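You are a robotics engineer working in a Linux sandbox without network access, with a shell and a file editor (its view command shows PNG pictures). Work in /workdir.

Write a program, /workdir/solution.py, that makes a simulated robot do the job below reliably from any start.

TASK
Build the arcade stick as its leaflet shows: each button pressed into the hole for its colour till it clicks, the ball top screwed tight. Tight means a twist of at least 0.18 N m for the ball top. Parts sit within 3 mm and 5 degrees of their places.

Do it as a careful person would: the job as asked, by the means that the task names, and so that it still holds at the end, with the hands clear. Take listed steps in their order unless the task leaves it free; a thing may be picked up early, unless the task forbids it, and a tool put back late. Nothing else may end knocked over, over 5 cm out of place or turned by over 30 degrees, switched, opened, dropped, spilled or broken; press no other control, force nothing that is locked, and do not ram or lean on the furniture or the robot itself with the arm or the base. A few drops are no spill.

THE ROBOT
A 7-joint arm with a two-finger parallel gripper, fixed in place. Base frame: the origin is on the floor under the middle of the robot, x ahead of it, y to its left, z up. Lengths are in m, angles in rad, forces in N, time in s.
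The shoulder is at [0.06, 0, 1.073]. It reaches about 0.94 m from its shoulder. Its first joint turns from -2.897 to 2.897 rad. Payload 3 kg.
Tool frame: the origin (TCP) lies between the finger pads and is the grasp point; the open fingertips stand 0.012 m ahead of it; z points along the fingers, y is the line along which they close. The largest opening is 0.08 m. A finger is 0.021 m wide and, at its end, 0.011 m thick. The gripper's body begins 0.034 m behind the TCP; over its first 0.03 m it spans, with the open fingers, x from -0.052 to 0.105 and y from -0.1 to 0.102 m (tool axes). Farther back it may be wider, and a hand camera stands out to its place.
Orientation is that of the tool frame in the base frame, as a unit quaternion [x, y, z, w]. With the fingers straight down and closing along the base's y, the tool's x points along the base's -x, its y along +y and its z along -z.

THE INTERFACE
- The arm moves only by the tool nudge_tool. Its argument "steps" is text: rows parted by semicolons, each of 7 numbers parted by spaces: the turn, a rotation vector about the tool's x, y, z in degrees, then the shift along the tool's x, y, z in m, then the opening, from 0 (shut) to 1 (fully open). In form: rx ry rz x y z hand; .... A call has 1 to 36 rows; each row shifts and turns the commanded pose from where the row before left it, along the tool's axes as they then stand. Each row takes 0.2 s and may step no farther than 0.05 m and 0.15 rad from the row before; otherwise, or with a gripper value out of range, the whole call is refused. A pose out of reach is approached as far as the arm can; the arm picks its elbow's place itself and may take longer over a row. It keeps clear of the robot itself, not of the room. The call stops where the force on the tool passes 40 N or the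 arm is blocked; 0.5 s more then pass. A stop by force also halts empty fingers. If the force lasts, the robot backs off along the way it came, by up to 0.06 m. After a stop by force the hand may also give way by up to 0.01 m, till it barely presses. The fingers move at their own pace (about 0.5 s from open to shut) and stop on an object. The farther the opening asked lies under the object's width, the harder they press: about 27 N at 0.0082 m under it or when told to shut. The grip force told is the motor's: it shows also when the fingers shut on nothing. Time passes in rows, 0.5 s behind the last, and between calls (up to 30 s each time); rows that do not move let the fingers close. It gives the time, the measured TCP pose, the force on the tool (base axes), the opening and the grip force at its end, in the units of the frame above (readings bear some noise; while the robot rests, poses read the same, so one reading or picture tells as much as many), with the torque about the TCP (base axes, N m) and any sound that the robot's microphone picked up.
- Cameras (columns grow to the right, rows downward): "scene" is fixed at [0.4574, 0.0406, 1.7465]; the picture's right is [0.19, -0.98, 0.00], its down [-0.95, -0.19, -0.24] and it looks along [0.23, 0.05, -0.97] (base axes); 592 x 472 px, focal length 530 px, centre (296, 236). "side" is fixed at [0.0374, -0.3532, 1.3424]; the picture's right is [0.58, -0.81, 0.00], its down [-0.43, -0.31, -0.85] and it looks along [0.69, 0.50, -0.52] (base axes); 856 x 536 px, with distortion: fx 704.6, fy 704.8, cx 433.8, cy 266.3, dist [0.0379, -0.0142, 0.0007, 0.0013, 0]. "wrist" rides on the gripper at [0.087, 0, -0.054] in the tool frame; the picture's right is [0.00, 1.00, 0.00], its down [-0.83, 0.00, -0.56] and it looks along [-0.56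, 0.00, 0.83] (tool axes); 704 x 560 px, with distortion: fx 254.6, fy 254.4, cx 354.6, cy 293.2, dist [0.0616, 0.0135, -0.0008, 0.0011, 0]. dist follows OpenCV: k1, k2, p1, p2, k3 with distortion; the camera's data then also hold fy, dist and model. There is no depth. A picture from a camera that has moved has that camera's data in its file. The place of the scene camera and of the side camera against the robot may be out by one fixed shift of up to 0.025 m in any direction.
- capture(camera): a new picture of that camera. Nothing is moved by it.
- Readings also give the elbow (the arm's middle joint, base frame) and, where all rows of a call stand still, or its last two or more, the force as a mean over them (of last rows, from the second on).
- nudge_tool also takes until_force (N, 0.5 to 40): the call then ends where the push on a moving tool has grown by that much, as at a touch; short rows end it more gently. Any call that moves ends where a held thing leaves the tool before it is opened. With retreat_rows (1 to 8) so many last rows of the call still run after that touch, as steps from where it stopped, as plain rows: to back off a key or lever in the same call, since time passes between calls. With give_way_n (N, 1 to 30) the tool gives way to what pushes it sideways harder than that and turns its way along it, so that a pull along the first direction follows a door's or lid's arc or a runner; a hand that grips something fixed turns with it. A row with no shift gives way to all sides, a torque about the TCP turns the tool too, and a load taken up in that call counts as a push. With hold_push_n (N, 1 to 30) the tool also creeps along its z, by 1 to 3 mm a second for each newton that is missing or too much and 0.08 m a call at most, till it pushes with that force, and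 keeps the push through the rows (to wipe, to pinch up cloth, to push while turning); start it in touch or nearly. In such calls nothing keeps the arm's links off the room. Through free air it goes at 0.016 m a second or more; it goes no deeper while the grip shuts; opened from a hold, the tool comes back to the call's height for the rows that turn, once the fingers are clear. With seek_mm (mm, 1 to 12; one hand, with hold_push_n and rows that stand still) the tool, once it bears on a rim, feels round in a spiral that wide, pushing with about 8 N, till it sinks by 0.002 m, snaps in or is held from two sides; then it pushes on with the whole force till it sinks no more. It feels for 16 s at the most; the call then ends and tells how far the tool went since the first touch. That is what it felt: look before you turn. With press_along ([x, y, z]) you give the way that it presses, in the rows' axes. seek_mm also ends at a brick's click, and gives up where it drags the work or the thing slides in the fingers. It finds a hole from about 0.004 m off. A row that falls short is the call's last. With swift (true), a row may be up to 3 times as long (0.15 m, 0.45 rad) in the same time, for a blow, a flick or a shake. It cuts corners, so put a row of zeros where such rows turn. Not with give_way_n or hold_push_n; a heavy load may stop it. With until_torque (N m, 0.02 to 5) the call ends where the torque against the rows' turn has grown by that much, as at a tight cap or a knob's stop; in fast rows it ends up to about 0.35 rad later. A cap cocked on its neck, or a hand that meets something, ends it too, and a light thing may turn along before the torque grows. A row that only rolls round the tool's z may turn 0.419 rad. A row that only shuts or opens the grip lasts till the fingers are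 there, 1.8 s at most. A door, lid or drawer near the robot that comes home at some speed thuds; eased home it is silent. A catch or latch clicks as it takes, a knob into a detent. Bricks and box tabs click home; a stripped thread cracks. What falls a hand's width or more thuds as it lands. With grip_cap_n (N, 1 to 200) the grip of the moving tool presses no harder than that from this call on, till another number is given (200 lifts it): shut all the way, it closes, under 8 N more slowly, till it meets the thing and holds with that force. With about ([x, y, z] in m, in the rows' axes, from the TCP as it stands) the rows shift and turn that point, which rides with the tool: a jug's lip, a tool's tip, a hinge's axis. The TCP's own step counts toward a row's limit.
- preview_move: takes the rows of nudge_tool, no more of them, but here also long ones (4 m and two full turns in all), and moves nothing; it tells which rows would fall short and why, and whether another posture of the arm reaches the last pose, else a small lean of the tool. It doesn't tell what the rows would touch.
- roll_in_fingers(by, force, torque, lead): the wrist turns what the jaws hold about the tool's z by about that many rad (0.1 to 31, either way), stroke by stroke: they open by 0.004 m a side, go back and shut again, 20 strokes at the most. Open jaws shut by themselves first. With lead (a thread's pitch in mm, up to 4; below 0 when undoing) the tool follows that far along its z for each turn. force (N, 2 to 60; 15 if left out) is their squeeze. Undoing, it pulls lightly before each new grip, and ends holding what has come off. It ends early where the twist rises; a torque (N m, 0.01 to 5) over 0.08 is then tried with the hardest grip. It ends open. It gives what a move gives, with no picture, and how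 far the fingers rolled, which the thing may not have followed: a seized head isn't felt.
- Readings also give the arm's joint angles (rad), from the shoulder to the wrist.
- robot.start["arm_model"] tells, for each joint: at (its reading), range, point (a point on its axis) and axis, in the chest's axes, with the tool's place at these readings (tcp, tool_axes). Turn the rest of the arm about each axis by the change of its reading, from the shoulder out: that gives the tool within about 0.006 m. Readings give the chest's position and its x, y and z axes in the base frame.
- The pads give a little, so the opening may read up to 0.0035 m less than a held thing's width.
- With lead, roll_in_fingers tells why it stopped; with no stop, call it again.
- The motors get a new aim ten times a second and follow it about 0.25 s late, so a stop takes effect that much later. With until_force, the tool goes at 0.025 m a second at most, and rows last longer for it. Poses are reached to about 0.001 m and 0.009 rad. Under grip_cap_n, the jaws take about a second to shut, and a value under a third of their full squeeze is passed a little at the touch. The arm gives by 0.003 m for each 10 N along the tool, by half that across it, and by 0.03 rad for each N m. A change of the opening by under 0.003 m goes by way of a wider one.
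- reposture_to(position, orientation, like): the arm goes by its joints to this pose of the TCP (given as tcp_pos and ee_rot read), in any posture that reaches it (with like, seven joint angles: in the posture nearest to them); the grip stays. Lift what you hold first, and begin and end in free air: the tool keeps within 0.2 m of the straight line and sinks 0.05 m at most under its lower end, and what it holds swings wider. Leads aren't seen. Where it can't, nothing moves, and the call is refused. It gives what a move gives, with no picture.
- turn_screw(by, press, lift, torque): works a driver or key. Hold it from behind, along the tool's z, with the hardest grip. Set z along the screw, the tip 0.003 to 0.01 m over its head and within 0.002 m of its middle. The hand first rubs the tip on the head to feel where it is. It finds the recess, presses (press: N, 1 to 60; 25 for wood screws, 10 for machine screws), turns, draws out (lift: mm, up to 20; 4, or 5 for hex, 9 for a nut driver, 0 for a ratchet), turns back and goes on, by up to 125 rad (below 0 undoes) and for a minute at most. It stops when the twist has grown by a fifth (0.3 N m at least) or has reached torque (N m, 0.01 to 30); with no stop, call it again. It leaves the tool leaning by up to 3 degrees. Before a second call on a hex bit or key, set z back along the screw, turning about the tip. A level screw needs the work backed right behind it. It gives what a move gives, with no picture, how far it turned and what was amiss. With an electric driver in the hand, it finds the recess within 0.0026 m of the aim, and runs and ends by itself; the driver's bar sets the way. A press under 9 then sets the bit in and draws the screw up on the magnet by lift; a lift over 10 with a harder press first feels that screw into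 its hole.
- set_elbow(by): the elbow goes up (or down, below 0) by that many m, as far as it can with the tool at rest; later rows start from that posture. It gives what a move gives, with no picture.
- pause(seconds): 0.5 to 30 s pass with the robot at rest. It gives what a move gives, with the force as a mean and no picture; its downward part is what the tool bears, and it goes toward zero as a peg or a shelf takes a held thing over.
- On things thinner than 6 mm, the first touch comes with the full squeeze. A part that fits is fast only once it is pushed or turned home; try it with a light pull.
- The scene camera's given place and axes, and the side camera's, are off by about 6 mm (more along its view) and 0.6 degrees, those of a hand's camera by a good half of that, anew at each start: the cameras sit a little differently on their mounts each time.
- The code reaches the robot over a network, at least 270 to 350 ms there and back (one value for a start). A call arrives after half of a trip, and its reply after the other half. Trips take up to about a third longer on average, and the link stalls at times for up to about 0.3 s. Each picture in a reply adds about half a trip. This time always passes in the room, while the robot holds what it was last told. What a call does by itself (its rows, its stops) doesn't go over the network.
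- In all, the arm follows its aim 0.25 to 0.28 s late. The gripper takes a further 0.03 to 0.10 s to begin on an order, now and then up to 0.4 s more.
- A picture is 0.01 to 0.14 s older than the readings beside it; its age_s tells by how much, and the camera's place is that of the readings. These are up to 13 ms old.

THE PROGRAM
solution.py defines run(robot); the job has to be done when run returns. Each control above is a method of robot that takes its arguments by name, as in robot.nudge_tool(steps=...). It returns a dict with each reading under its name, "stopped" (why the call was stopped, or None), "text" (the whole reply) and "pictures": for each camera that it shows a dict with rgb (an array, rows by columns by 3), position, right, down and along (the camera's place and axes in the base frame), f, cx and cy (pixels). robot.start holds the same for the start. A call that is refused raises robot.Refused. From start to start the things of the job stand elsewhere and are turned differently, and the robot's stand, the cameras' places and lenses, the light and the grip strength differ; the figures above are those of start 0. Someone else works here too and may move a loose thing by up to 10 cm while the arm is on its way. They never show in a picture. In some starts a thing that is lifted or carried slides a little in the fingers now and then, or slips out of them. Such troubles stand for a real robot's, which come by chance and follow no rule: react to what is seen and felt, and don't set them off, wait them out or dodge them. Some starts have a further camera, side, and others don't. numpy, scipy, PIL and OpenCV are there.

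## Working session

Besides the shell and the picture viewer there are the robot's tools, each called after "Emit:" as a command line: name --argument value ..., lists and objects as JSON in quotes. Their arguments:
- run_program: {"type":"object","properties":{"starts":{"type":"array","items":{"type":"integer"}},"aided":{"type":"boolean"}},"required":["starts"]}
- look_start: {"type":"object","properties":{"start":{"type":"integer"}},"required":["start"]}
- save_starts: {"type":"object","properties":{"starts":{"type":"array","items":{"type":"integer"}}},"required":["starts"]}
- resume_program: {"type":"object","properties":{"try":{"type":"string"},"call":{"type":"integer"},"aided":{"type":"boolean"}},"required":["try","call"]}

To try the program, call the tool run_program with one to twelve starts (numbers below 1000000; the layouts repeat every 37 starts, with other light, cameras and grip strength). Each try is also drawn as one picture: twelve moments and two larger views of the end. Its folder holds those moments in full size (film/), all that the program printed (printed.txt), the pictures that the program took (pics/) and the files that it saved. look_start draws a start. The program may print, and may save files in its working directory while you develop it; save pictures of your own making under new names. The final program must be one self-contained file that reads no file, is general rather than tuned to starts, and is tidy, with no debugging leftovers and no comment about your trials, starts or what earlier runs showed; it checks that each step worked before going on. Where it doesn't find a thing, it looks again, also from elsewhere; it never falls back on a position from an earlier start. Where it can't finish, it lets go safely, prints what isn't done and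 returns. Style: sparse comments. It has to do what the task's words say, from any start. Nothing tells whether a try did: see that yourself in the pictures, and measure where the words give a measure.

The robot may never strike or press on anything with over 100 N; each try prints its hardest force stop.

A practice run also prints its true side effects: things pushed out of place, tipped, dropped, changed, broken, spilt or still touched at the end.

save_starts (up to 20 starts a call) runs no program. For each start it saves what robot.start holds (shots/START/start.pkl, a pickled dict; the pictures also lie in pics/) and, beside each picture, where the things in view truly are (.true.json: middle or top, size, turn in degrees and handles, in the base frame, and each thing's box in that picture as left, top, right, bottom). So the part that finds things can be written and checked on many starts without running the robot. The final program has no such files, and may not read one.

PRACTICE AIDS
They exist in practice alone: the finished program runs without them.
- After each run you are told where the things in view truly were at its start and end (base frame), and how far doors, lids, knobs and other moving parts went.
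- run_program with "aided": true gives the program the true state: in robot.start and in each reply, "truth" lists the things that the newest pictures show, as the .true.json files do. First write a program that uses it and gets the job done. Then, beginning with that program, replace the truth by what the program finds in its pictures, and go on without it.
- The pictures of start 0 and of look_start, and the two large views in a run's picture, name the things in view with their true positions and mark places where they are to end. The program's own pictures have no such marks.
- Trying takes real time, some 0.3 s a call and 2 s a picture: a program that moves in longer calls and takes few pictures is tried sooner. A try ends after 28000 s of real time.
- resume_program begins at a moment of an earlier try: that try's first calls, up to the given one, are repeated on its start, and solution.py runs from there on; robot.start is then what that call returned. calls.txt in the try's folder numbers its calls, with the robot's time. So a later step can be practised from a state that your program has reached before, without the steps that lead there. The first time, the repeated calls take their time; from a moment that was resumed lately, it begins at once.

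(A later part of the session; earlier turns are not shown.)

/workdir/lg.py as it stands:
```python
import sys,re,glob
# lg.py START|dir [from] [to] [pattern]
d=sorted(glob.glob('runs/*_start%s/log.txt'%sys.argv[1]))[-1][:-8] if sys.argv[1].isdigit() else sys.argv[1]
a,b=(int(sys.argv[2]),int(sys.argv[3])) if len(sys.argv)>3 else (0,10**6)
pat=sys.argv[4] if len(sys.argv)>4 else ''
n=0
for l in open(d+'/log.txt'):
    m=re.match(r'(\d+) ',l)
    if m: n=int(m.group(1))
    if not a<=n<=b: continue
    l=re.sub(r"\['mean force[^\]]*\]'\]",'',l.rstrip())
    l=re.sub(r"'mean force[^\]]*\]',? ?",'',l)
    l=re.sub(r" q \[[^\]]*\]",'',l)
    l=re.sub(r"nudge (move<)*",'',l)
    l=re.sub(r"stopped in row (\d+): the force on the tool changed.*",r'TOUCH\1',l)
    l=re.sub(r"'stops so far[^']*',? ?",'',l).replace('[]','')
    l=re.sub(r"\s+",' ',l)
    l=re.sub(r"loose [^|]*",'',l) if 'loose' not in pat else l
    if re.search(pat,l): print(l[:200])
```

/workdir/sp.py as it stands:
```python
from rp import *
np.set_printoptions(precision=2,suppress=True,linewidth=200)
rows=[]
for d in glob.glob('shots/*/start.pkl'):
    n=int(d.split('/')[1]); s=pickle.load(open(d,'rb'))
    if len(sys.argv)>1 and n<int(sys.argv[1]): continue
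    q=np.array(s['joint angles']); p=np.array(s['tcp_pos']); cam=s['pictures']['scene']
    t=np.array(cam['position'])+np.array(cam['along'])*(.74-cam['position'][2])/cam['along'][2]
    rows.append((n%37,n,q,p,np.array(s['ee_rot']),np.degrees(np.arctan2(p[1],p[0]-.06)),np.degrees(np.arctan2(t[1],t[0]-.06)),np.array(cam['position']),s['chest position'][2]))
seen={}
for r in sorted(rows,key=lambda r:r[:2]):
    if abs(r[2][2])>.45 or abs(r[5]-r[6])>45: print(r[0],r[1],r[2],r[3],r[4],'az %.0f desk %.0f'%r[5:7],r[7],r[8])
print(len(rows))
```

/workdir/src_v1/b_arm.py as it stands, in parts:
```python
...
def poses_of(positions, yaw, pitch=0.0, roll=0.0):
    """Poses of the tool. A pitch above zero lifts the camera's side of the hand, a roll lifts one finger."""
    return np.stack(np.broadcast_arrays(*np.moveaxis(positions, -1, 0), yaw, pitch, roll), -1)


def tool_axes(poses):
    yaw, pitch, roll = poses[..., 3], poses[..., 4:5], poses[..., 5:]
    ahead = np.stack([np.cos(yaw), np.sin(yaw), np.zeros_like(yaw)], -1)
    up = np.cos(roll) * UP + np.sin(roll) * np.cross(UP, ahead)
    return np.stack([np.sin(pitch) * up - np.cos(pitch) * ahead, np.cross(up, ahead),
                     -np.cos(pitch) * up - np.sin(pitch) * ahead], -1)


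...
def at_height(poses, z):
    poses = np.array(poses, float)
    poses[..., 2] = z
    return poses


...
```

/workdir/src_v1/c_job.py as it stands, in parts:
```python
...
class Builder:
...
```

View /workdir/v/a.png

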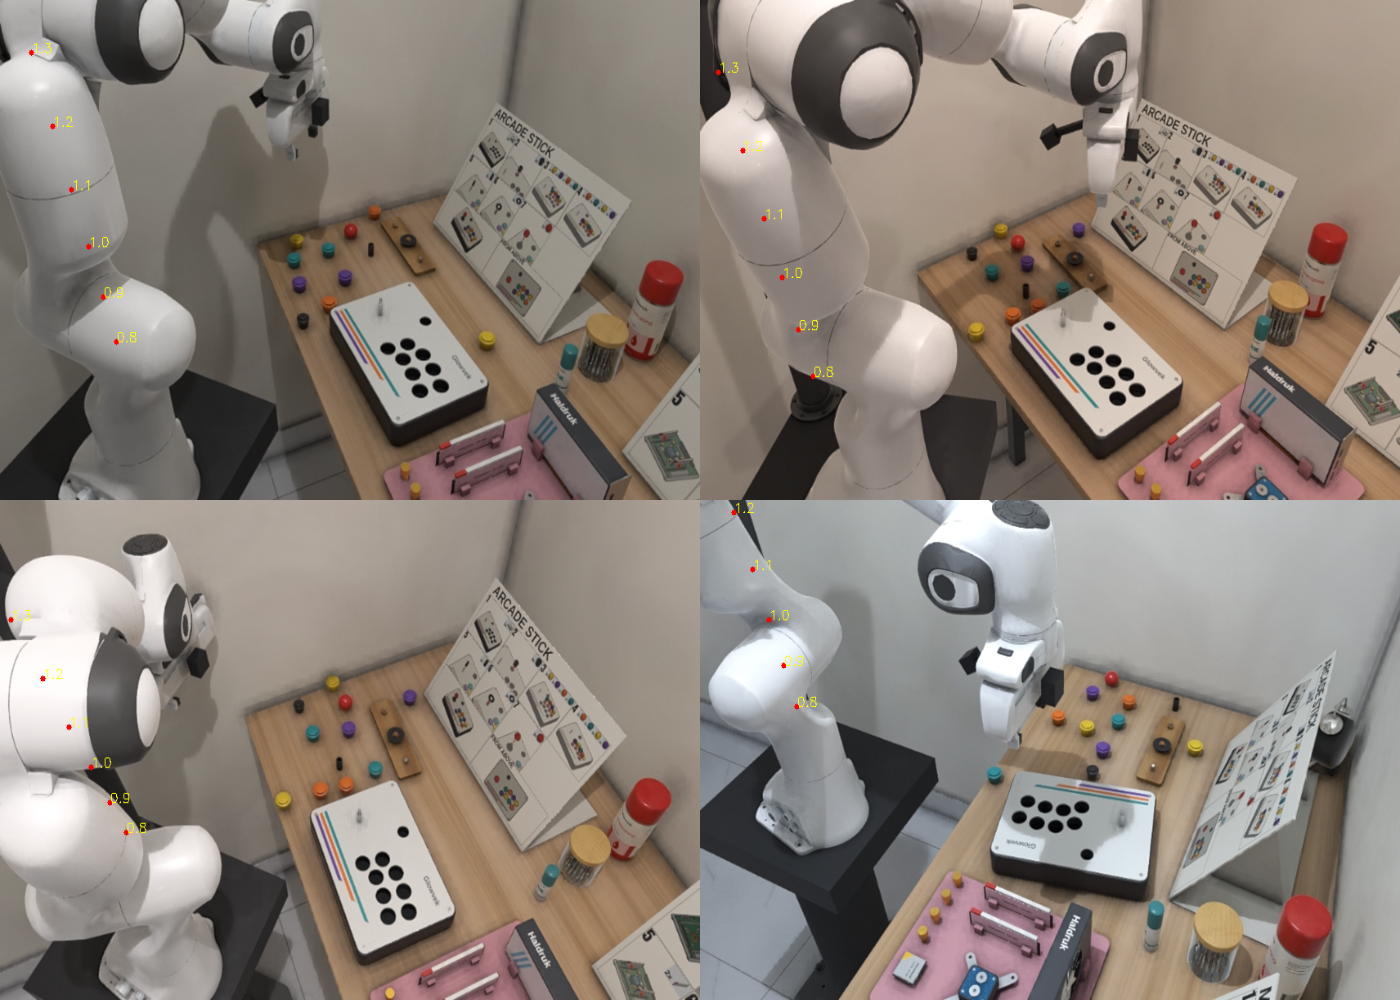

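```bash
cd /workdir && cat build.py src/dbg.py src/exp3.py; diff src/dbg.py src_v1/dbg.py
```

```text
import sys
parts=['a_see','b_arm','c_job']+sys.argv[1:]
text=''.join(open(f'src/{p}.py').read() for p in parts)
compile(text,'solution.py','exec')
open('solution.py','w').write(text); print('built',parts,text.count('\n'),'lines')


# ---- practice-only tracing
import pickle, time, traceback, sys
np.set_printoptions(suppress=True, precision=1, linewidth=200)
LOG = open('log.txt', 'w'); SHOTS = []
def say(*a): print(*a, file=LOG, flush=True)
class Spy:
    def __init__(s, robot): s.r = robot; s.start = robot.start; s.Refused = robot.Refused; s.truth = None; s.n = 0; s.t = 0; s.leant = 0
    def __getattr__(s, name):
        f = getattr(s.r, name)
        def call(**k):
            r = f(**k); s.n += 1
            if name == 'capture': s.truth = r.get('truth'); s.pic = r['pictures']['wrist']; return r
            if 'tcp_pos' not in r: return r
            s.t = r['time']
            if s.t > TMAX[0]: TMAX[0] += 500; raise Failed('too long for practice')
            if 'leant on' in r['text'] and s.leant < 2: s.leant += 1; print('LEANT@%d' % s.n, [l for l in r['text'].split('\n') if 'leant' in l])
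            skip = ('time','tcp_pos','ee_rot','ft_force','moment','grip_width','grip_force','joint angles','elbow','joints allow','chest','stops so far','hardest press')
            extra = [l for l in r['text'].split('\n') if not l.startswith(skip)]
            fr = sys._getframe(1); who = []
            while fr: who.append(fr.f_code.co_name); fr = fr.f_back
            who = [w for w in who if w in vars(Builder) and w != 'attempt'][:3]
            say(s.n, name[:5], '<'.join(who), 't%.0f' % s.t, 'rows', k.get('steps','').count(';')+1, np.array(r['tcp_pos'])*1000, 'F', r['ft_force'], 'Mz', r['moment'][2], 'w%.1f' % (r['grip_width']*1000), 'q', '[%s]' % ' '.join('%.2f' % v for v in r['joint angles']), extra or '', r['stopped'] or '')
            return r
        return call
_look, _observe, _plan, _run = Builder.look, Builder.observe, Builder.plan, run
NAME = {'start':'small','sleeve':'shaft','washer':'dust','ball':'ball'}
def terr(b, p):
    T = [a for a in b.robot.truth or [] if a['name'].startswith(NAME.get(p.kind, 'arcade b'))]
    if not T: return ''
    a = min(T, key=lambda a: np.linalg.norm(p.centre - a['centre'])); return 'err%s tilt%d' % ((p.centre - a['centre'])*1000, a['tilt'])
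def look(b):
    v = _look(b); sc = b.scene; fr = sys._getframe(1); who = []
    while fr: who.append(fr.f_code.co_name); fr = fr.f_back
    who = [w for w in who if w in vars(Builder) and w not in ('attempt', 'observe')][:2]
    pic = dict(b.robot.pic); pic['rgb'] = cv2.imencode('.jpg', pic['rgb'], [cv2.IMWRITE_JPEG_QUALITY, 98, cv2.IMWRITE_JPEG_SAMPLING_FACTOR, cv2.IMWRITE_JPEG_SAMPLING_FACTOR_444])[1]
    SHOTS.append(dict(pic=pic, p=v.tool_position, R=v.tool_axes, w=v.gap, truth=b.robot.truth, n=b.robot.n, who=who, held=b.held and (b.held.kind, b.held.centre, b.held.axis),
        state=dict(correction=sc.correction, edge_bias=sc.edge_bias, white=sc.white, desk=sc.desk, case=sc.case, stand=sc.stand, done=sc.done, may_lie=set(sc.may_lie))))
    say(b.robot.n, 'LOOK #%d' % (len(SHOTS)-1), who, 'cpu%.0f' % time.process_time(), ('held ' + b.held.kind + ' ' + terr(b, b.carried())) if b.held else '')
    if b.held:
        a = min([a for a in b.robot.truth or [] if a['name'].startswith(NAME.get(b.held.kind, 'arcade b'))], key=lambda a: np.linalg.norm(b.arm.position - a['centre']), default=None)
        if a: say('    in hand', (a['centre'] - b.arm.position) @ b.arm.axes * 1000, 'believed', b.held.centre * 1000)
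    return v
ORACLE = False
def observe(b):
    v = _observe(b); sc = b.scene
    if ORACLE:
        for kind in ('start', 'sleeve', 'washer'):
            a = next((a for a in b.robot.truth or [] if a['name'].startswith(NAME[kind])), None)
            if a and sc.count_loose(kind) and not (b.held and b.held.kind == kind) and a['tilt'] < 10:
                sc.loose = [p for p in sc.loose if p.kind != kind and distance(p.centre, np.array(a['centre'])) > .015] + [Part(kind, np.array(a['centre']), UP, .9, .001, UP, True)]
    T = [a for a in b.robot.truth or [] if 'case' in a['name']]
    near = min(sc.loose, key=lambda p: distance(p.centre, b.arm.position), default=None)
    say('    case', 'DOUBT' if sc.case_in_doubt else v.case_seen, sc.case[:3]*1000, (sc.case[:2]-T[0]['centre'][:2])*1000 if T else '', 'loose', ' '.join(p.kind[:2]+'%d' % (p.match*100)+('L' if p.axis[2] < .9 else '')+('' if p.confirmed else '?') for p in sc.loose),
        ('ball tilt %.0f az %.0f ev %.2f' % (np.degrees(np.arccos(sc.ball_axis[2])), np.degrees(np.arctan2(sc.ball_axis[1], sc.ball_axis[0])), sc.ball_evidence)) if sc.done == 11 else '',
        ('| near %s %s %s' % (near.kind, near.centre*1000, terr(b, near))) if near and distance(near.centre, b.arm.position) < .03 else '')
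    return v
_fs = Scene.find_stray
def find_stray(sc, views, kind):
    p = _fs(sc, views, kind); say('    STRAY', kind, p and '%s %s match %.2f tilt %.0f %s' % (to_local(sc.case, p.centre)*1000, p.centre*1000, p.match, np.degrees(np.arccos(p.axis[2])), terr(B, p)))
    return p
Scene.find_stray = find_stray
def plan(b, goals, costs, gap, *a, **k):
    try: i, route = _plan(b, goals, costs, gap, *a, **k)
    except Setback:
        say('    NOPLAN', goals[0][:3]*1000, len(goals)); raise
    g = route[-1]; say('    plan', g[:3]*1000, 'spin %.0f pitch %.0f' % (np.degrees(g[3]-b.arm.bearing(g)), np.degrees(g[4])) + ' roll %.0f' % np.degrees(g[5]) * bool(g[5]), 'legs', len(route), 'gaps', np.minimum(b.gaps(g[None], gap, *a)[0]*1000, 99).astype(int))
    return i, route
Builder.look, Builder.observe, Builder.plan = look, observe, plan
def sinit(s, why):
    Exception.__init__(s, why)
    if why != 'no free way': print('again@%d:' % B.robot.n, why); say('!!!! SETBACK', why); COUNT.append(why)
    if len(COUNT) == LIMIT: COUNT.append(0); raise Failed('too many setbacks for practice')
COUNT, LIMIT, TMAX = [], 10, [3200]
Setback.__init__ = sinit
_init = Builder.__init__
def init(b, robot):
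    global B; B = b; _init(b, robot)
Builder.__init__ = init
def run(robot):
    spy = Spy(robot)
    try: _run(spy)
    except Exception: print(traceback.format_exc()[-600:]); say(traceback.format_exc())
    finally:
        print('calls', spy.n, 'pics', len(SHOTS), 'simt', spy.t, 'cpu', round(time.process_time()))
        sc = B.scene
        pickle.dump(SHOTS, open('shots.pkl', 'wb'))
        if sc.grid: pickle.dump({k: getattr(sc, k) for k in ('to_mat','to_tall','to_sheet','past_sheet_edge','off_desk','walls')} | dict(corner=sc.grid.corner), open('map.pkl', 'wb'))

LIMIT, TMAX = 8, [3000]
MODEL = {'at': [0.12462, -0.42813, 0.02304, 2.42566, 0.01047, 1.14371, 0.14102], 'range': [[-2.86234, 2.86234], [-1.72788, 1.72788], [-2.86234, 2.86234], [0.10472, 3.03687], [-2.86234, 2.86234], [-0.57596, 3.12414], [-3.64774, 2.07694]], 'point': [[0.06, 0.0, 0.0], [0.06, 0.0, 0.0], [-0.0702, -0.0163, 0.2875], [0.004, -0.0051, 0.3217], [0.3838, 0.0497, 0.2378], [0.3838, 0.0497, 0.2378], [0.4709, 0.0621, 0.1308]], 'axis': [[0.0, 0.0, 1.0], [-0.1242, 0.9923, 0.0], [-0.4119, -0.0516, 0.9098], [-0.1449, 0.9894, -0.0095], [0.9012, 0.128, -0.4141], [-0.1407, 0.9901, 0.0], [0.0001, 0.0, -1.0]], 'tcp': [0.471, 0.0621, 0.0308], 'tool_axes': [[-1.0, -0.0001, -0.0001], [-0.0001, 1.0, 0.0], [0.0001, 0.0, -1.0]]}
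_init3 = Builder.__init__
def init3(b, robot):
    robot.start = dict(robot.start, arm_model=MODEL); _init3(b, robot)
Builder.__init__ = init3
def build(b):
    sc = b.scene; b.arm.gap = 0.0
    sc.correction, sc.edge_bias, sc.white, sc.desk = np.array([-0.0010934278199822693, -0.0007150474836163266, 0.0027625235224061568, 0.0001659255256014579, 0.003597474041341928, 0.0005705177129588133]), 0.4493585770789503, np.array([0.9936134815216064, 1.0128872394561768, 0.9941942691802979]), 0.7402032562984233
    sc.case, sc.stand, sc.done = np.array([0.4506726713351004, -0.13582698949537364, 0.7938032562984233, 3.895009324590801]), np.array([0.7377266441682573, -0.041144706015403515, 0.7512032562984233, 0.6108652381980153]), 10
    b.survey()
    b.held, b.held_width = Part('washer', np.array([0, 0, .006]), -UP), .038
    _bring = b.bring
    def bring(step):
        b.bring = _bring; b.check_hold()
    b.bring = bring
    while sc.done < len(STEPS):
        b.fit(sc.done); sc.done += 1
Builder.build = build
75c75
< COUNT, LIMIT, TMAX = [], 10, [3200]
---
> COUNT, LIMIT, TMAX = [], 5, [2300]
```

```bash
cd /workdir && cat > src/exp4.py <<'EOF'

def _run(robot):
    b = Builder(robot); arm = b.arm
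    def prev(*way):
        position, axes, rows = arm.position, arm.axes, []
        for pose in way:
            turned = tool_axes(pose)
            rows.append([*Rotation.from_matrix(axes.T @ turned).as_rotvec(degrees=True), *(pose[:3] - position) @ axes, 1])
            position, axes = pose[:3], turned
        t = robot.preview_move(steps=";".join(" ".join("%.5f" % v for v in r) for r in rows))['text']
        return ' | '.join(l for l in t.split('\n') if not l.startswith('truth'))[:330]
    here = arm.pose
    for z in (1.2, 1.3, 1.4, 1.5, 1.6):
        up = at_height(here, z)
        print(z, prev(up, poses_of(np.array([0.0, 0.4, z]), here[3]), poses_of(np.array([0.25, 0.3, z]), here[3])))
    for z in (1.09, 1.3, 1.5):
        up = at_height(here, z)
        print('back', z, prev(up, poses_of(np.array([-0.35, 0.2, z]), here[3]), poses_of(np.array([-0.33, -0.1, z]), here[3])))
    for p in ([0.1, 0.4, 1.1], [0.3, 0.3, 1.2], [-0.05, 0.42, 1.15], [0.1, 0.4, 1.35]):
        print(p, prev(poses_of(np.array(p), here[3])))
EOF
python build.py dbg exp4
```

```text
built ['a_see', 'b_arm', 'c_job', 'dbg', 'exp4'] 1993 lines
```

Emit:
run_program --starts '[382]'

```text
start 382: the program ran to its end; ended at 4 s after 12 calls; force stops 0; side effects: none; picture: runs/047_start382/film.png
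truly, at the start (base frame, m): arcade stick case middle [0.353, 0.386, 0.786], turned -42.0 degrees; shaft sleeve middle [0.178, 0.66, 0.754], turned -77.0 degrees; dust washer middle [0.253, 0.716, 0.763], turned -45.0 degrees; arcade button middle [0.084, 0.621, 0.753], turned 134.0 degrees; arcade button middle [0.158, 0.464, 0.753], turned 134.0 degrees; arcade button middle [0.158, 0.551, 0.753], turned 177.0 degrees; arcade button middle [0.0, 0.619, 0.753], turned 55.0 degrees; arcade button middle [0.071, 0.493, 0.753], turned -67.0 degrees; arcade button middle [0.492, 0.499, 0.753], turned -165.0 degrees; arcade button middle [0.024, 0.557, 0.753], turned 147.0 degrees; arcade button middle [0.134, 0.797, 0.753], turned 136.0 degrees; small start button middle [0.126, 0.402, 0.753], turned -173.0 degrees; ball top middle [0.107, 0.703, 0.756], turned -170.0 degrees
truly, at the end (base frame, m): arcade stick case middle [0.353, 0.386, 0.786], turned -42.0 degrees; shaft sleeve middle [0.178, 0.66, 0.754], turned -77.0 degrees; dust washer middle [0.253, 0.716, 0.763], turned -45.0 degrees; arcade button middle [0.084, 0.621, 0.753], turned 134.0 degrees; arcade button middle [0.158, 0.464, 0.753], turned 134.0 degrees; arcade button middle [0.158, 0.551, 0.753], turned 177.0 degrees; arcade button middle [0.0, 0.619, 0.753], turned 55.0 degrees; arcade button middle [0.071, 0.493, 0.753], turned -67.0 degrees; arcade button middle [0.492, 0.499, 0.753], turned -165.0 degrees; arcade button middle [0.024, 0.557, 0.753], turned 147.0 degrees; arcade button middle [0.134, 0.797, 0.753], turned 136.0 degrees; small start button middle [0.126, 0.402, 0.753], turned -173.0 degrees; ball top middle [0.107, 0.703, 0.756], turned -170.0 degrees
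1.2 would fall short: row 2, 3 (row 2: the arm would meet the robot's body; short by 0.127 m and 0.0 rad; another posture of the arm reaches the last pose)
1.3 would fall short: row 1, 2, 3 (row 1: the arm would meet the robot's body; short by 0.082 m and 0.0 rad; another posture of the arm reaches the last pose)
1.4 would fall short: row 1, 2, 3 (row 1: the arm would meet the robot's body; short by 0.183 m and 0.0 rad; another posture of the arm reaches the last pose)
1.5 would fall short: row 1, 2, 3 (row 1: the arm would meet the robot's body; short by 0.283 m and 0.0 rad; another posture of the arm reaches the last pose)
1.6 would fall short: row 1, 2, 3 (row 1: the arm would meet the robot's body; short by 0.382 m and 0.0 rad; no clear posture reaches the last pose from here)
back 1.09 would fall short: row 3 (row 3: joint 2, 7 at its end (1 is at the shoulder); short by 0.116 m and 0.0 rad; another posture of the arm reaches the last pose)
back 1.3 would fall short: row 1, 2, 3 (row 1: the arm would meet the robot's body; short by 0.082 m and 0.0 rad; another posture of the arm reaches the last pose)
back 1.5 would fall short: row 1, 2, 3 (row 1: the arm would meet the robot's body; short by 0.283 m and 0.0 rad; another posture of the arm reaches the last pose)
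[0.1, 0.4, 1.1] would fall short: row 1 (row 1: the arm would meet the robot's body; short by 0.188 m and 0.0 rad; another posture of the arm reaches the last pose)
[0.3, 0.3, 1.2] would fall short: row 1 (row 1: the arm would meet the robot's body; short by 0.374 m and 0.0 rad; another posture of the arm reaches the last pose)
[-0.05, 0.42, 1.15] would fall short: row 1 (row 1: the arm would meet the robot's body; short by 0.076 m and 0.0 rad; another posture of the arm reaches the last pose)
[0.1, 0.4, 1.35] would fall short: row 1 (row 1: the arm would meet the robot's body; short by 0.276 m and 0.0 rad; another posture of the arm reaches the last pose)
calls 12 pics 0 simt 0 cpu 1
```

```bash
cd /workdir && python lg.py 377 118 215 | cut -c1-210 | grep -v NOPLAN
```

```text
118 line_up t437 rows 14 [469.8 290. 881.2] F [-0.2, 0.1, -0.6] Mz -0.01 w31.8 
119 LOOK #34 ['line_up', 'insert'] cpu104 held yellow err[-0.2 1.4 0.1] tilt1
 in hand [ 1.4 0. 13.2] believed [ 0. 0. 13.1]
 case True [384.7 361.1 794.1] [-0.3 0.1] 
 plan [467.7 291.3 811.2] spin 62 pitch -0 legs 4 gaps [99 57 99 99 57 99 5 3 99 99]
120 feel<line_up t446 rows 30 [467.6 292.6 830. ] F [0.0, -0.6, -0.5] Mz -0.01 w31.8 
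121 LOOK #35 ['line_up', 'insert'] cpu105 held yellow err[-0.4 0.8 0.7] tilt0
 in hand [ 0.8 -0.3 13.8] believed [ 0. 0. 13.1]
 case True [384.6 361. 794.1] [-0.4 -0. ] 
 plan [467.7 291.3 811.2] spin 62 pitch -0 legs 4 gaps [99 57 99 99 57 99 5 3 99 99]
122 feel<insert t456 rows 23 [468.2 291.4 810.7] F [-1.0, -0.4, 0.2] Mz -0.02 w31.8 
123 let_go<insert<bring t458 rows 2 [468.2 291.4 810.7] F [-0.3, 0.2, 0.8] Mz -0.02 w37.7 
124 insert t460 rows 5 [468.4 291.3 830.4] F [0.4, -0.4, -1.1] Mz 0.01 w37.7 
 plan [467.7 291.3 818.1] spin 62 pitch 0 legs 4 gaps [99 64 99 99 64 99 6 10 99 99]
125 press_home t462 rows 4 [467.2 290.7 833.8] F [-0.5, -1.1, 0.8] Mz -0.01 w0.1 
126 feel<press_home t468 rows 33 [467.9 291.8 813.9] F [-0.6, -1.1, 0.0] Mz 0.03 w0.1 ['heard: snap', "TOUCH24
127 press_home t470 rows 4 [467.1 290.9 844.1] F [-1.8, 0.8, -0.3] Mz -0.02 w0.1 
 plan [ 421.1 401.5 1040.5] spin 0 pitch 0 legs 4 gaps [99 99 99 99 99 99 99 99 99 99]
128 travel t474 rows 13 [ 420.9 402.1 1040.1] F [-0.7, 1.2, -0.7] Mz 0.0 w0.1 
129 set_e regroup<pick<pick_upright t475 rows 1 [ 421. 402. 1040.1] F [0.0, 0.1, -0.3] Mz 0.02 w0.1 ['out of reach, approached as far as the arm can: row 1']
130 repos regroup<pick<pick_upright t478 rows 1 [ 420.9 402.2 1040.3] F [0.7, -0.3, 0.0] Mz 0.01 w0.1
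 plan [312.6 835.7 768.7] spin 205 pitch 35 roll -20 legs 4 gaps [-1 99 99 3 1 66 99 99 99 22]
131 close_in t496 rows 36 [321.7 800.2 893.7] F [-0.1, -0.1, 0.5] Mz 0.0 w40.5 
132 close_in t498 rows 5 [312.2 835.6 880.1] F [0.1, -1.2, -0.4] Mz 0.0 w40.5 
133 LOOK #36 ['close_in', 'pick'] cpu121
 case False [384.6 361. 794.1] [-0.4 -0. ] | near purple [314.6 834.7 753.5] err[-0.4 0.7 0.5] tilt0
 plan [311.5 834.3 768.7] spin 205 pitch 35 roll -20 legs 4 gaps [-1 99 99 4 1 65 99 99 99 21]
134 feel<close_in t518 rows 36 [295.6 831.8 880.3] F [0.4, -1.2, 1.6] Mz 0.1 w40.5 ["TOUCH12
!!!! SETBACK something is in the way
135 rise<recover t519 rows 3 [295.6 831.8 880.2] F [0.2, -0.6, 0.7] Mz 0.03 w40.5 
136 LOOK #37 ['recover', 'fit'] cpu136
 case False [384.6 361. 794.1] [-0.4 -0. ] | near purple [314.6 834.7 753.5] err[-0.4 0.7 0.5] tilt0
 plan [ 421.1 401.5 1040.5] spin 0 pitch 0 legs 4 gaps [99 99 99 99 99 99 99 99 99 99]
137 travel t530 rows 36 [ 404.9 458. 1021.6] F [-0.1, -0.4, 0.5] Mz 0.01 w40.5 
138 travel t533 rows 8 [ 420.9 401.6 1041. ] F [0.1, 0.1, -0.2] Mz -0.03 w40.5 
139 set_e regroup<recover<fit t534 rows 1 [ 420.9 401.6 1040.9] F [-0.2, -0.7, 0.9] Mz -0.02 w40.5 ['out of reach, approached as far as the arm can: row 1']
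140 repos regroup<recover<fit t536 rows 1 [ 420.9 401.6 1040.9] F [-0.6, -0.4, 0.4] Mz -0.03 w40.5
 plan [384.6 361. 980.5] spin 0 pitch 0 legs 4 gaps [99 99 99 99 99 99 99 99 99 99]
141 travel t539 rows 6 [384.5 360.4 981.4] F [0.3, 0.2, 0.6] Mz -0.03 w40.5 
142 LOOK #38 ['view_from_above', 'look_at_case'] cpu140
 case True [385.1 361.1 794.1] [0.1 0.1] 
 plan [385.1 361.1 950.5] spin -60 pitch 0 legs 4 gaps [99 99 99 99 99 99 99 99 99 99]
143 travel t545 rows 13 [385.2 361.2 949.5] F [0.3, 0.6, -1.2] Mz -0.01 w40.5 
144 LOOK #39 ['view_from_above', 'has_strayed'] cpu142
 case True [385. 361. 794.1] [0. 0.] 
 plan [385. 361. 950.5] spin 60 pitch 0 legs 4 gaps [99 99 99 99 99 99 99 99 99 99]
145 travel t554 rows 23 [385.9 361.5 951.7] F [-0.6, -0.3, 0.0] Mz 0.01 w40.5 
146 LOOK #40 ['view_from_above', 'has_strayed'] cpu144
 case True [385.2 361.1 794.1] [0.2 0.1] 
 plan [385.2 361.1 950.5] spin 180 pitch 0 legs 4 gaps [99 99 99 99 99 99 99 99 99 99]
147 travel t561 rows 23 [385.4 361.5 948.9] F [-1.2, 0.8, 0.2] Mz -0.02 w40.5 
148 LOOK #41 ['view_from_above', 'has_strayed'] cpu145
 case True [385.3 361.4 794.1] [0.3 0.4] 
 STRAY purple None
 plan [357.6 342.8 930.5] spin 0 pitch 0 legs 4 gaps [99 99 99 99 99 99 99 99 96 99]
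149 travel t570 rows 32 [357.6 342. 931.6] F [0.5, -0.9, 0.2] Mz -0.02 w40.5 
150 LOOK #42 ['view_from_above', 'is_in_place'] cpu147
 case True [385. 361.3 794.1] [-0. 0.3] 
 plan [357.3 342.8 930.5] spin 60 pitch 30 legs 4 gaps [99 99 99 99 99 99 99 99 99 99]
151 travel t576 rows 14 [357. 342.5 931.4] F [0.2, 1.0, 0.7] Mz -0.01 w40.5 
152 LOOK #43 ['view_from_above', 'is_in_place'] cpu148
 case True [384.9 361.4 794.1] [-0.1 0.4] 
 plan [357.2 342.8 930.5] spin 180 pitch 30 legs 4 gaps [99 99 99 99 99 99 99 99 96 99]
153 travel t584 rows 23 [356.9 342.3 929.9] F [-0.5, 0.1, 0.2] Mz 0.0 w40.5 
154 LOOK #44 ['view_from_above', 'is_in_place'] cpu149
 case True [385.2 361.2 794.1] [0.2 0.2] 
 plan [311.7 833.9 768.2] spin 32 pitch -25 roll 20 legs 4 gaps [ 6 99 99 -1 1 24 99 99 99 10]
155 close_in t601 rows 24 [311.9 834.4 879.7] F [0.2, -0.1, 0.0] Mz 0.01 w40.5 
156 LOOK #45 ['close_in', 'pick'] cpu160
 case False [385.2 361.2 794.1] [0.2 0.2] | near purple [314.6 834.7 753.5] err[-0.4 0.7 0.5] tilt0
 plan [311.7 833.9 768.2] spin 32 pitch -25 roll 20 legs 4 gaps [ 6 99 99 -1 1 24 99 99 99 10]
157 feel<close_in t619 rows 36 [294.4 829.9 846.4] F [-0.2, -0.2, 0.5] Mz -0.01 w40.5 
158 feel<close_in t626 rows 28 [311.1 834.8 798.5] F [-0.2, -0.3, -0.3] Mz 0.0 w40.5 
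159 LOOK #46 ['close_in', 'pick'] cpu170
 case False [385.2 361.2 794.1] [0.2 0.2] | near purple [314.6 834.7 753.5] err[-0.4 0.7 0.5] tilt0
 plan [311.7 833.9 768.2] spin 32 pitch -25 roll 20 legs 4 gaps [ 6 99 99 -1 1 24 99 99 99 10]
160 feel<close_in t648 rows 32 [311.4 834.5 768.8] F [0.5, -0.4, -0.3] Mz -0.01 w40.5 
161 pick<pick_upright<bring t649 rows 2 [311.7 834.9 770.8] F [0.4, -0.3, 2.9] Mz 0.01 w28.6 
162 pick<pick_upright<bring t651 rows 2 [311.5 834.5 768.2] F [0.8, -0.5, 0.8] Mz -0.02 w41.3 
!!!! SETBACK the fingers missed the part
163 rise<recover t654 rows 10 [311.5 833.8 880.5] F [-0.7, -0.5, 0.3] Mz -0.03 w41.3 
164 LOOK #47 ['recover', 'fit'] cpu184
 case False [385.2 361.2 794.1] [0.2 0.2] | near purple [318.1 837.7 753.5] err[0.1 0.7 0.5] tilt0
 plan [ 421.4 401.3 1040.5] spin 0 pitch 0 legs 4 gaps [99 99 99 99 99 99 99 99 99 99]
165 travel t661 rows 20 [ 421. 402.3 1041.9] F [0.4, -0.5, -0.7] Mz 0.01 w41.3 
166 repos regroup<recover<fit t662 rows 1 [ 421. 402.4 1041.8] F [0.0, -0.5, 0.3] Mz -0.03 w41.3
 plan [385.2 361.2 980.5] spin 0 pitch 0 legs 4 gaps [99 99 99 99 99 99 99 99 99 99]
167 travel t665 rows 6 [385.2 361. 980.6] F [0.0, 0.2, -0.5] Mz 0.02 w41.3 
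168 LOOK #48 ['view_from_above', 'look_at_case'] cpu186
 case True [385.1 361.3 794.1] [0.1 0.3] 
 plan [385.1 361.3 950.5] spin -60 pitch 0 legs 4 gaps [99 99 99 99 99 99 99 99 99 99]
169 travel t671 rows 13 [385.6 361.1 950.9] F [-0.1, 0.6, 0.5] Mz 0.0 w41.3 
170 LOOK #49 ['view_from_above', 'has_strayed'] cpu187
 case True [385.1 361.2 794.1] [0.1 0.2] 
 plan [385.1 361.2 950.5] spin 60 pitch 0 legs 4 gaps [99 99 99 99 99 99 99 99 99 99]
171 travel t678 rows 22 [385.9 360.9 950.6] F [0.5, 0.4, 0.2] Mz -0.02 w41.3 
172 LOOK #50 ['view_from_above', 'has_strayed'] cpu189
 case True [385.1 361.1 794.1] [0.1 0.1] 
 plan [385.1 361.1 950.5] spin 180 pitch 0 legs 4 gaps [99 99 99 99 99 99 99 99 99 99]
173 travel t686 rows 23 [385.8 361.2 950.6] F [0.8, 0.1, 0.5] Mz 0.01 w41.3 
174 LOOK #51 ['view_from_above', 'has_strayed'] cpu190
 case True [385.1 361.2 794.1] [0.1 0.2] 
 STRAY purple None
 plan [357.4 342.6 930.5] spin 0 pitch 0 legs 4 gaps [99 99 99 99 99 99 99 99 96 99]
175 travel t696 rows 32 [356.2 341.4 929.7] F [0.1, -0.7, 0.2] Mz 0.01 w41.3 
176 LOOK #52 ['view_from_above', 'is_in_place'] cpu192
 case True [385.2 361.1 794.1] [0.2 0.1] 
 plan [357.5 342.6 930.5] spin 60 pitch 30 legs 4 gaps [99 99 99 99 99 99 99 99 99 99]
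177 travel t702 rows 14 [358. 342.4 931.6] F [0.4, 0.2, 0.1] Mz 0.02 w41.3 
178 LOOK #53 ['view_from_above', 'is_in_place'] cpu194
 case True [384.8 361.3 794.1] [-0.2 0.3] 
 plan [357.1 342.7 930.5] spin 180 pitch 30 legs 4 gaps [99 99 99 99 99 99 99 99 96 99]
179 travel t710 rows 23 [357.9 341.7 930.1] F [-0.3, 0.4, 0.0] Mz -0.01 w41.3 
180 LOOK #54 ['view_from_above', 'is_in_place'] cpu196
 case True [385.1 361.3 794.1] [0.1 0.3] 
 plan [306.7 751.5 840.5] spin 191 pitch 0 legs 4 gaps [28 99 99 50 86 75 99 99 99 62]
181 travel t718 rows 18 [305.3 749.9 839.1] F [0.1, -0.5, -0.2] Mz 0.0 w41.3 
182 LOOK #55 ['examine', 'close_in'] cpu198
 plan [316.3 836.8 766.6] spin 197 pitch 45 roll -15 legs 4 gaps [ 0 99 99 1 1 52 99 99 99 7]
183 close_in t733 rows 12 [315.8 837.1 880.7] F [0.9, 0.2, -0.6] Mz 0.03 w41.3 
184 LOOK #56 ['close_in', 'pick'] cpu209
 case False [385.1 361.3 794.1] [0.1 0.3] | near purple [318. 836.8 753.5] err[ 0. -0.2 0.5] tilt0
 plan [316.3 836.8 766.6] spin 197 pitch 45 roll -15 legs 4 gaps [ 0 99 99 1 1 52 99 99 99 7]
185 feel<close_in t746 rows 36 [305.8 835.9 880.6] F [-0.1, 0.5, 1.2] Mz 0.01 w41.3 ["TOUCH7
!!!! SETBACK something is in the way
186 rise<recover t747 rows 3 [306. 835.9 880.4] F [0.4, 0.2, 0.8] Mz 0.01 w41.3 
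187 LOOK #57 ['recover', 'fit'] cpu219
 case False [385.1 361.3 794.1] [0.1 0.3] | near purple [318. 836.8 753.5] err[ 0. -0.2 0.5] tilt0
 plan [ 421.3 401.4 1040.5] spin 0 pitch 0 legs 4 gaps [99 99 99 99 99 99 99 99 99 99]
188 travel t757 rows 36 [ 408.6 447.9 1022.6] F [0.5, 0.2, 0.0] Mz 0.03 w41.3 
189 travel t760 rows 7 [ 421. 400.7 1041.4] F [-1.0, 0.4, 0.6] Mz -0.01 w41.3 
190 set_e regroup<recover<fit t761 rows 1 [ 421.3 400.5 1041.4] F [0.1, 0.1, -0.7] Mz 0.02 w41.3 ['out of reach, approached as far as the arm can: row 1']
191 repos regroup<recover<fit t765 rows 1 [ 420.9 400.8 1041.2] F [-0.8, -1.0, 0.5] Mz 0.0 w41.3
 plan [385.1 361.3 980.5] spin 0 pitch 0 legs 4 gaps [99 99 99 99 99 99 99 99 99 99]
192 travel t768 rows 6 [386. 361.4 980.4] F [0.4, 0.4, -0.2] Mz -0.01 w41.3 
193 LOOK #58 ['view_from_above', 'look_at_case'] cpu221
 case True [384.9 361.2 794.1] [-0.1 0.2] 
 plan [384.9 361.2 950.5] spin -60 pitch 0 legs 4 gaps [99 99 99 99 99 99 99 99 99 99]
194 travel t773 rows 13 [384.9 360.7 950.2] F [0.0, -1.0, 0.5] Mz 0.03 w41.3 
195 LOOK #59 ['view_from_above', 'has_strayed'] cpu222
 case True [385. 361.2 794.1] [-0. 0.2] 
 plan [385. 361.2 950.5] spin 60 pitch 0 legs 4 gaps [99 99 99 99 99 99 99 99 99 99]
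196 travel t780 rows 23 [384.5 360.5 950. ] F [-1.0, -0.6, -1.1] Mz 0.01 w41.3 
197 LOOK #60 ['view_from_above', 'has_strayed'] cpu223
 case True [385.1 361.1 794.1] [0.1 0.1] 
 plan [385.1 361.1 950.5] spin 180 pitch 0 legs 4 gaps [99 99 99 99 99 99 99 99 99 99]
198 travel t787 rows 23 [384.7 360.5 949.7] F [-0.4, -0.1, -0.5] Mz 0.01 w41.3 
199 LOOK #61 ['view_from_above', 'has_strayed'] cpu224
 case True [385.1 361.5 794.1] [0.1 0.5] 
 STRAY purple None
 plan [357.4 342.8 930.5] spin 0 pitch 0 legs 4 gaps [99 99 99 99 99 99 99 99 96 99]
200 travel t797 rows 32 [357.9 341.4 930.8] F [-0.5, 0.7, 0.1] Mz -0.03 w41.3 
201 LOOK #62 ['view_from_above', 'is_in_place'] cpu226
 case True [385.1 361. 794.1] [ 0.1 -0. ] 
 plan [357.4 342.4 930.5] spin 60 pitch 30 legs 4 gaps [99 99 99 99 99 99 99 99 99 99]
202 travel t802 rows 14 [356.7 342.8 930.4] F [-0.6, 0.8, -0.4] Mz 0.0 w41.3 
203 LOOK #63 ['view_from_above', 'is_in_place'] cpu227
 case True [385.2 361.1 794.1] [0.2 0.1] 
 plan [357.5 342.5 930.5] spin 180 pitch 30 legs 4 gaps [99 99 99 99 99 99 99 99 96 99]
204 travel t810 rows 23 [357.8 341.1 930.6] F [0.1, -0.5, -0.9] Mz 0.01 w41.3 
205 LOOK #64 ['view_from_above', 'is_in_place'] cpu228
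 case True [385.2 361.3 794.1] [0.2 0.3] 
 plan [306.7 750.6 840.5] spin 191 pitch 0 legs 4 gaps [28 99 99 51 86 75 99 99 99 63]
206 travel t816 rows 18 [306.7 750.7 841.1] F [-1.1, 0.2, -0.9] Mz -0.01 w41.3 
207 LOOK #65 ['examine', 'close_in'] cpu229
 plan [320.5 835.5 768.2] spin 160 pitch 25 roll 20 legs 4 gaps [-2 99 99 -1 1 27 99 99 99 30]
208 close_in t828 rows 11 [319.3 834.1 880.4] F [0.2, -0.4, 0.6] Mz -0.01 w41.3 
209 LOOK #66 ['close_in', 'pick'] cpu238
 case False [385.2 361.3 794.1] [0.2 0.3] | near purple [318.1 837.3 753.5] err[0.1 0.3 0.5] tilt0
 plan [320.5 835.5 768.2] spin 160 pitch 25 roll 20 legs 4 gaps [-2 99 99 0 1 27 99 99 99 30]
210 feel<close_in t849 rows 36 [334.5 825.3 845.3] F [0.2, 0.5, -1.2] Mz 0.01 w41.3 
211 feel<close_in t855 rows 27 [321.8 836.3 798.5] F [-0.1, -0.8, -0.8] Mz -0.01 w41.3 
212 LOOK #67 ['close_in', 'pick'] cpu249
 case False [385.2 361.3 794.1] [0.2 0.3] | near purple [318.1 837.3 753.5] err[0.1 0.3 0.5] tilt0
 plan [320.5 835.5 768.2] spin 160 pitch 25 roll 20 legs 4 gaps [-2 99 99 0 1 27 99 99 99 30]
213 feel<close_in t878 rows 32 [319.9 834.8 769. ] F [0.0, -0.3, 0.4] Mz -0.01 w41.3 
214 pick<pick_upright<bring t879 rows 2 [319.9 835.2 770.6] F [0.0, -0.3, 3.1] Mz 0.0 w28.0 
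215 pick<pick_upright<bring t880 rows 2 [319.4 834.4 768.9] F [0.0, -0.3, -0.3] Mz 0.01 w41.2 
 plan [318.1 717.3 940.5] spin 123 pitch 0 legs 4 gaps [57 99 99 99 99 99 99 99 99 99]
```

Emit:
save_starts --starts '[1011,1048,1085,1122,1159,1196,1233,1270,1006,1043,1080,1117,1024,1061,1098,1135,1022,1059,1096,1133]'

```text
shots/1011: start.pkl, pics/000_scene.true.json, pics/000_wrist.true.json, pics/000_side.true.json
shots/1048: start.pkl, pics/000_scene.true.json, pics/000_wrist.true.json, pics/000_side.true.json
shots/1085: start.pkl, pics/000_scene.true.json, pics/000_wrist.true.json, pics/000_side.true.json
shots/1122: start.pkl, pics/000_scene.true.json, pics/000_wrist.true.json, pics/000_side.true.json
shots/1159: start.pkl, pics/000_scene.true.json, pics/000_wrist.true.json, pics/000_side.true.json
shots/1196: start.pkl, pics/000_scene.true.json, pics/000_wrist.true.json, pics/000_side.true.json
shots/1233: start.pkl, pics/000_scene.true.json, pics/000_wrist.true.json, pics/000_side.true.json
shots/1270: start.pkl, pics/000_scene.true.json, pics/000_wrist.true.json, pics/000_side.true.json
shots/1006: start.pkl, pics/000_scene.true.json, pics/000_wrist.true.json, pics/000_side.true.json
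shots/1043: start.pkl, pics/000_scene.true.json, pics/000_wrist.true.json, pics/000_side.true.json
shots/1080: start.pkl, pics/000_scene.true.json, pics/000_wrist.true.json, pics/000_side.true.json
shots/1117: start.pkl, pics/000_scene.true.json, pics/000_wrist.true.json, pics/000_side.true.json
shots/1024: start.pkl, pics/000_scene.true.json, pics/000_wrist.true.json, pics/000_side.true.json
shots/1061: start.pkl, pics/000_scene.true.json, pics/000_wrist.true.json, pics/000_side.true.json
shots/1098: start.pkl, pics/000_scene.true.json, pics/000_wrist.true.json, pics/000_side.true.json
shots/1135: start.pkl, pics/000_scene.true.json, pics/000_wrist.true.json, pics/000_side.true.json
shots/1022: start.pkl, pics/000_scene.true.json, pics/000_wrist.true.json, pics/000_side.true.json
shots/1059: start.pkl, pics/000_scene.true.json, pics/000_wrist.true.json, pics/000_side.true.json
shots/1096: start.pkl, pics/000_scene.true.json, pics/000_wrist.true.json, pics/000_side.true.json
shots/1133: start.pkl, pics/000_scene.true.json, pics/000_wrist.true.json, pics/000_side.true.json
```

```bash
cd /workdir && python sp.py 1000; python lg.py 377 215 330 | cut -c1-230 | grep -v "NOPLAN\|case True\|view_from_above\|travel t\|spin 0 pitch 0\|99 99 99 99 99 99 99 99" | head -60; cat runs/044_start377/printed.txt | tail -12 | cut -c1-300
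```

```text
12 1011 [ 0.52 -0.26  1.19  2.16  0.27  1.1   1.57] [-0.05  0.51  1.07] [0. 1. 0. 0.] az 102 desk 78 [0.31 0.21 1.69] 1.0732
12 1196 [ 0.93 -0.75  1.04  2.34  0.65  1.31  1.63] [-0.18  0.37  1.09] [0. 1. 0. 0.] az 124 desk 78 [0.17 0.24 1.75] 1.0731
23 1059 [ 2.26 -0.7  -0.35  2.59 -0.24  1.24  2.07] [-0.04  0.33  1.11] [0. 1. 0. 0.] az 106 desk 55 [0.02 0.4  1.71] 1.073
23 1096 [ 0.19  1.41  2.23  2.48 -0.94  1.81 -3.47] [-0.06  0.33  1.11] [0. 1. 0. 0.] az 109 desk 59 [0.21 0.29 1.75] 1.0729
26
215 pick<pick_upright<bring t880 rows 2 [319.4 834.4 768.9] F [0.0, -0.3, -0.3] Mz 0.01 w41.2 
 case False [385.5 360.9 794.1] [ 0.5 -0.1] 
221 set_e regroup<work_for_grasp<close_in t940 rows 1 [ 420. 400.4 1040.9] F [0.3, 0.1, 0.2] Mz 0.02 w41.2 ['out of reach, approached as far as the arm can: row 1']
222 repos regroup<work_for_grasp<close_in t942 rows 1 [ 420. 400.4 1040.9] F [0.2, 0.8, -0.5] Mz 0.02 w41.2
224 set_e regroup<work_for_grasp<close_in t957 rows 1 [ 422.1 400.8 1040.8] F [0.0, -0.6, 0.0] Mz 0.0 w41.2 ['out of reach, approached as far as the arm can: row 1']
225 repos regroup<work_for_grasp<close_in t961 rows 1 [ 421.9 400.8 1040.3] F [0.1, -0.9, 0.3] Mz -0.01 w41.2
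227 repos regroup<work_for_grasp<close_in t975 rows 1 [ 421.8 400.7 1041.2] F [-0.2, -0.9, 0.2] Mz 0.0 w41.2
!!!! SETBACK the part is out of reach
228 rise<recover t999 rows 3 [ 421.8 400.7 1041.2] F [0.3, 1.2, 0.1] Mz 0.01 w41.2 
229 LOOK #70 ['recover', 'fit'] cpu352
231 repos regroup<recover<fit t1005 rows 1 [ 421.8 400.7 1041.2] F [0.5, -0.2, -0.4] Mz 0.02 w41.2
 STRAY purple None
 plan [305.3 755.9 840.5] spin 190 pitch 0 legs 4 gaps [24 99 99 49 86 77 99 99 99 64]
247 LOOK #78 ['examine', 'close_in'] cpu372
 case False [385. 361.3 794.1] [0. 0.3] 
251 set_e regroup<work_for_grasp<close_in t1109 rows 1 [ 418.4 401.1 1040.6] F [0.1, 0.3, -0.5] Mz -0.02 w41.2 ['out of reach, approached as far as the arm can: row 1']
252 repos regroup<work_for_grasp<close_in t1110 rows 1 [ 418.4 401.1 1040.6] F [-0.3, -0.7, 0.0] Mz 0.01 w41.2
254 set_e regroup<work_for_grasp<close_in t1122 rows 1 [ 420.6 401. 1040.5] F [0.2, 0.8, -0.7] Mz -0.02 w41.2 ['out of reach, approached as far as the arm can: row 1']
255 repos regroup<work_for_grasp<close_in t1125 rows 1 [ 420.6 401. 1040.5] F [-0.1, 0.6, -0.8] Mz -0.02 w41.2
257 set_e regroup<work_for_grasp<close_in t1137 rows 1 [ 420.6 401. 1040.5] F [0.5, 0.1, 0.0] Mz 0.01 w41.2 ['out of reach, approached as far as the arm can: row 1']
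258 repos regroup<work_for_grasp<close_in t1139 rows 1 [ 420.6 401. 1040.5] F [0.4, 0.7, 0.2] Mz -0.01 w41.2
 plan [316.6 839.4 785.3] spin 190 pitch 50 legs 4 gaps [-1 99 99 -1 28 50 99 99 99 23]
259 drag t1166 rows 36 [319. 827.5 884.8] F [-0.1, 0.9, 0.0] Mz 0.0 w0.0 
260 drag t1167 rows 3 [317.5 838.8 879.9] F [0.6, 0.4, 0.7] Mz -0.01 w0.0 
261 LOOK #80 ['drag', 'work_for_grasp'] cpu438
 case False [385. 361.3 794.1] [0. 0.3] | near purple [316.9 841.9 753.5] err[-0.1 0.9 0.5] tilt0
262 feel<drag t1178 rows 36 [316.4 840. 815.3] F [0.2, 0.8, -0.9] Mz -0.05 w0.0 
263 feel<drag t1182 rows 15 [316.5 840.2 788.2] F [-0.5, -0.3, 0.5] Mz 0.01 w0.0 
264 feel<drag t1186 rows 24 [316.8 839.8 781.8] F [-0.1, 0.4, 0.0] Mz 0.01 w0.0 ["TOUCH18
265 drag<work_for_grasp t1193 rows 36 [322. 804.5 781.9] F [0.6, 0.3, -0.2] Mz -0.03 w0.0 ['the forearm leant on something, up to 43 N', 'stopped in row 30: the arm was blocked (forearm on something o
266 rise<drag t1196 rows 9 [320.5 803.8 877.8] F [0.2, 0.9, 0.6] Mz -0.01 w0.0 ['the forearm leant on something, up to 6 N']
267 LOOK #81 ['drag', 'work_for_grasp'] cpu440
 case False [385. 361.3 794.1] [0. 0.3] 
 plan [317.6 729.4 940.5] spin 123 pitch 0 legs 4 gaps [48 99 99 98 99 99 99 99 99 99]
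 case False [385.3 360.9 794.1] [ 0.3 -0.1] 
273 repos regroup<work_for_grasp<close_in t1246 rows 1 [ 421.7 401. 1042.1] F [-0.6, -1.2, 0.4] Mz 0.02 w0.0
275 repos regroup<work_for_grasp<close_in t1262 rows 1 [ 421.9 400.8 1040.7] F [0.7, 0.7, 0.3] Mz 0.02 w0.0
277 repos regroup<work_for_grasp<close_in t1274 rows 1 [ 421.9 400.8 1040.7] F [0.3, 0.3, 0.3] Mz 0.02 w0.0
!!!! SETBACK the part is out of reach
278 rise<recover t1297 rows 3 [ 421.9 400.8 1040.7] F [0.7, -0.5, 0.6] Mz -0.02 w0.0 
279 LOOK #84 ['recover', 'fit'] cpu514
281 repos regroup<recover<fit t1302 rows 1 [ 421.9 400.8 1040.7] F [0.5, 0.8, 0.5] Mz -0.03 w0.0
 STRAY purple None
 plan [295.1 765.3 840.5] spin 182 pitch 0 legs 4 gaps [ 6 99 99 57 86 84 99 99 99 65]
297 LOOK #92 ['examine', 'close_in'] cpu529
 case False [385.1 361.3 794.1] [0.1 0.3] 
301 set_e regroup<work_for_grasp<close_in t1393 rows 1 [ 420.8 401.4 1040.8] F [0.6, 0.0, -0.2] Mz 0.0 w0.0 ['out of reach, approached as far as the arm can: row 1']
302 repos regroup<work_for_grasp<close_in t1395 rows 1 [ 420.8 401.4 1040.8] F [0.0, -0.2, -0.6] Mz 0.01 w0.0
304 set_e regroup<work_for_grasp<close_in t1406 rows 1 [ 420.8 401.4 1040.8] F [-0.4, -0.1, 0.5] Mz 0.01 w0.0 ['out of reach, approached as far as the arm can: row 1']
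305 repos regroup<work_for_grasp<close_in t1409 rows 1 [ 420.8 401.4 1040.9] F [-1.0, -0.2, 0.1] Mz -0.02 w0.0
307 set_e regroup<work_for_grasp<close_in t1420 rows 1 [ 420.8 401.4 1040.8] F [0.3, 0.3, 0.4] Mz 0.0 w0.0 ['out of reach, approached as far as the arm can: row 1']
308 repos regroup<work_for_grasp<close_in t1423 rows 1 [ 420.8 401.4 1040.9] F [-0.8, 0.1, -0.6] Mz -0.04 w0.0
!!!! SETBACK the part is out of reach
309 rise<recover t1439 rows 3 [ 420.8 401.4 1040.8] F [0.2, 0.0, -0.3] Mz 0.01 w0.0 
310 LOOK #94 ['recover', 'fit'] cpu581
312 set_e regroup<recover<fit t1445 rows 1 [ 421.8 401.1 1040.1] F [0.6, 0.5, 0.1] Mz 0.01 w0.0 ['out of reach, approached as far as the arm can: row 1']
313 repos regroup<recover<fit t1447 rows 1 [ 421.8 401.1 1040.1] F [0.0, 0.4, 0.4] Mz 0.01 w0.0
 STRAY purple None
 plan [306.6 763.3 840.5] spin 190 pitch 0 legs 4 gaps [19 99 99 43 86 84 99 99 99 66]
329 LOOK #102 ['examine', 'close_in'] cpu601
again@227: the part is out of reach
LEANT@265 ['the forearm leant on something, up to 43 N']
LEANT@266 ['the forearm leant on something, up to 6 N']
again@277: the part is out of reach
again@308: the part is out of reach
again@339: the part is out of reach
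again@370: the part is out of reach
again@402: the part is out of reach
again@428: the part is out of reach
Stopped: too many setbacks for practice.
Not done: purple button, yellow button, teal button, orange button, sleeve, washer, ball
calls 429 pics 133 simt 2093.1 cpu 932
```

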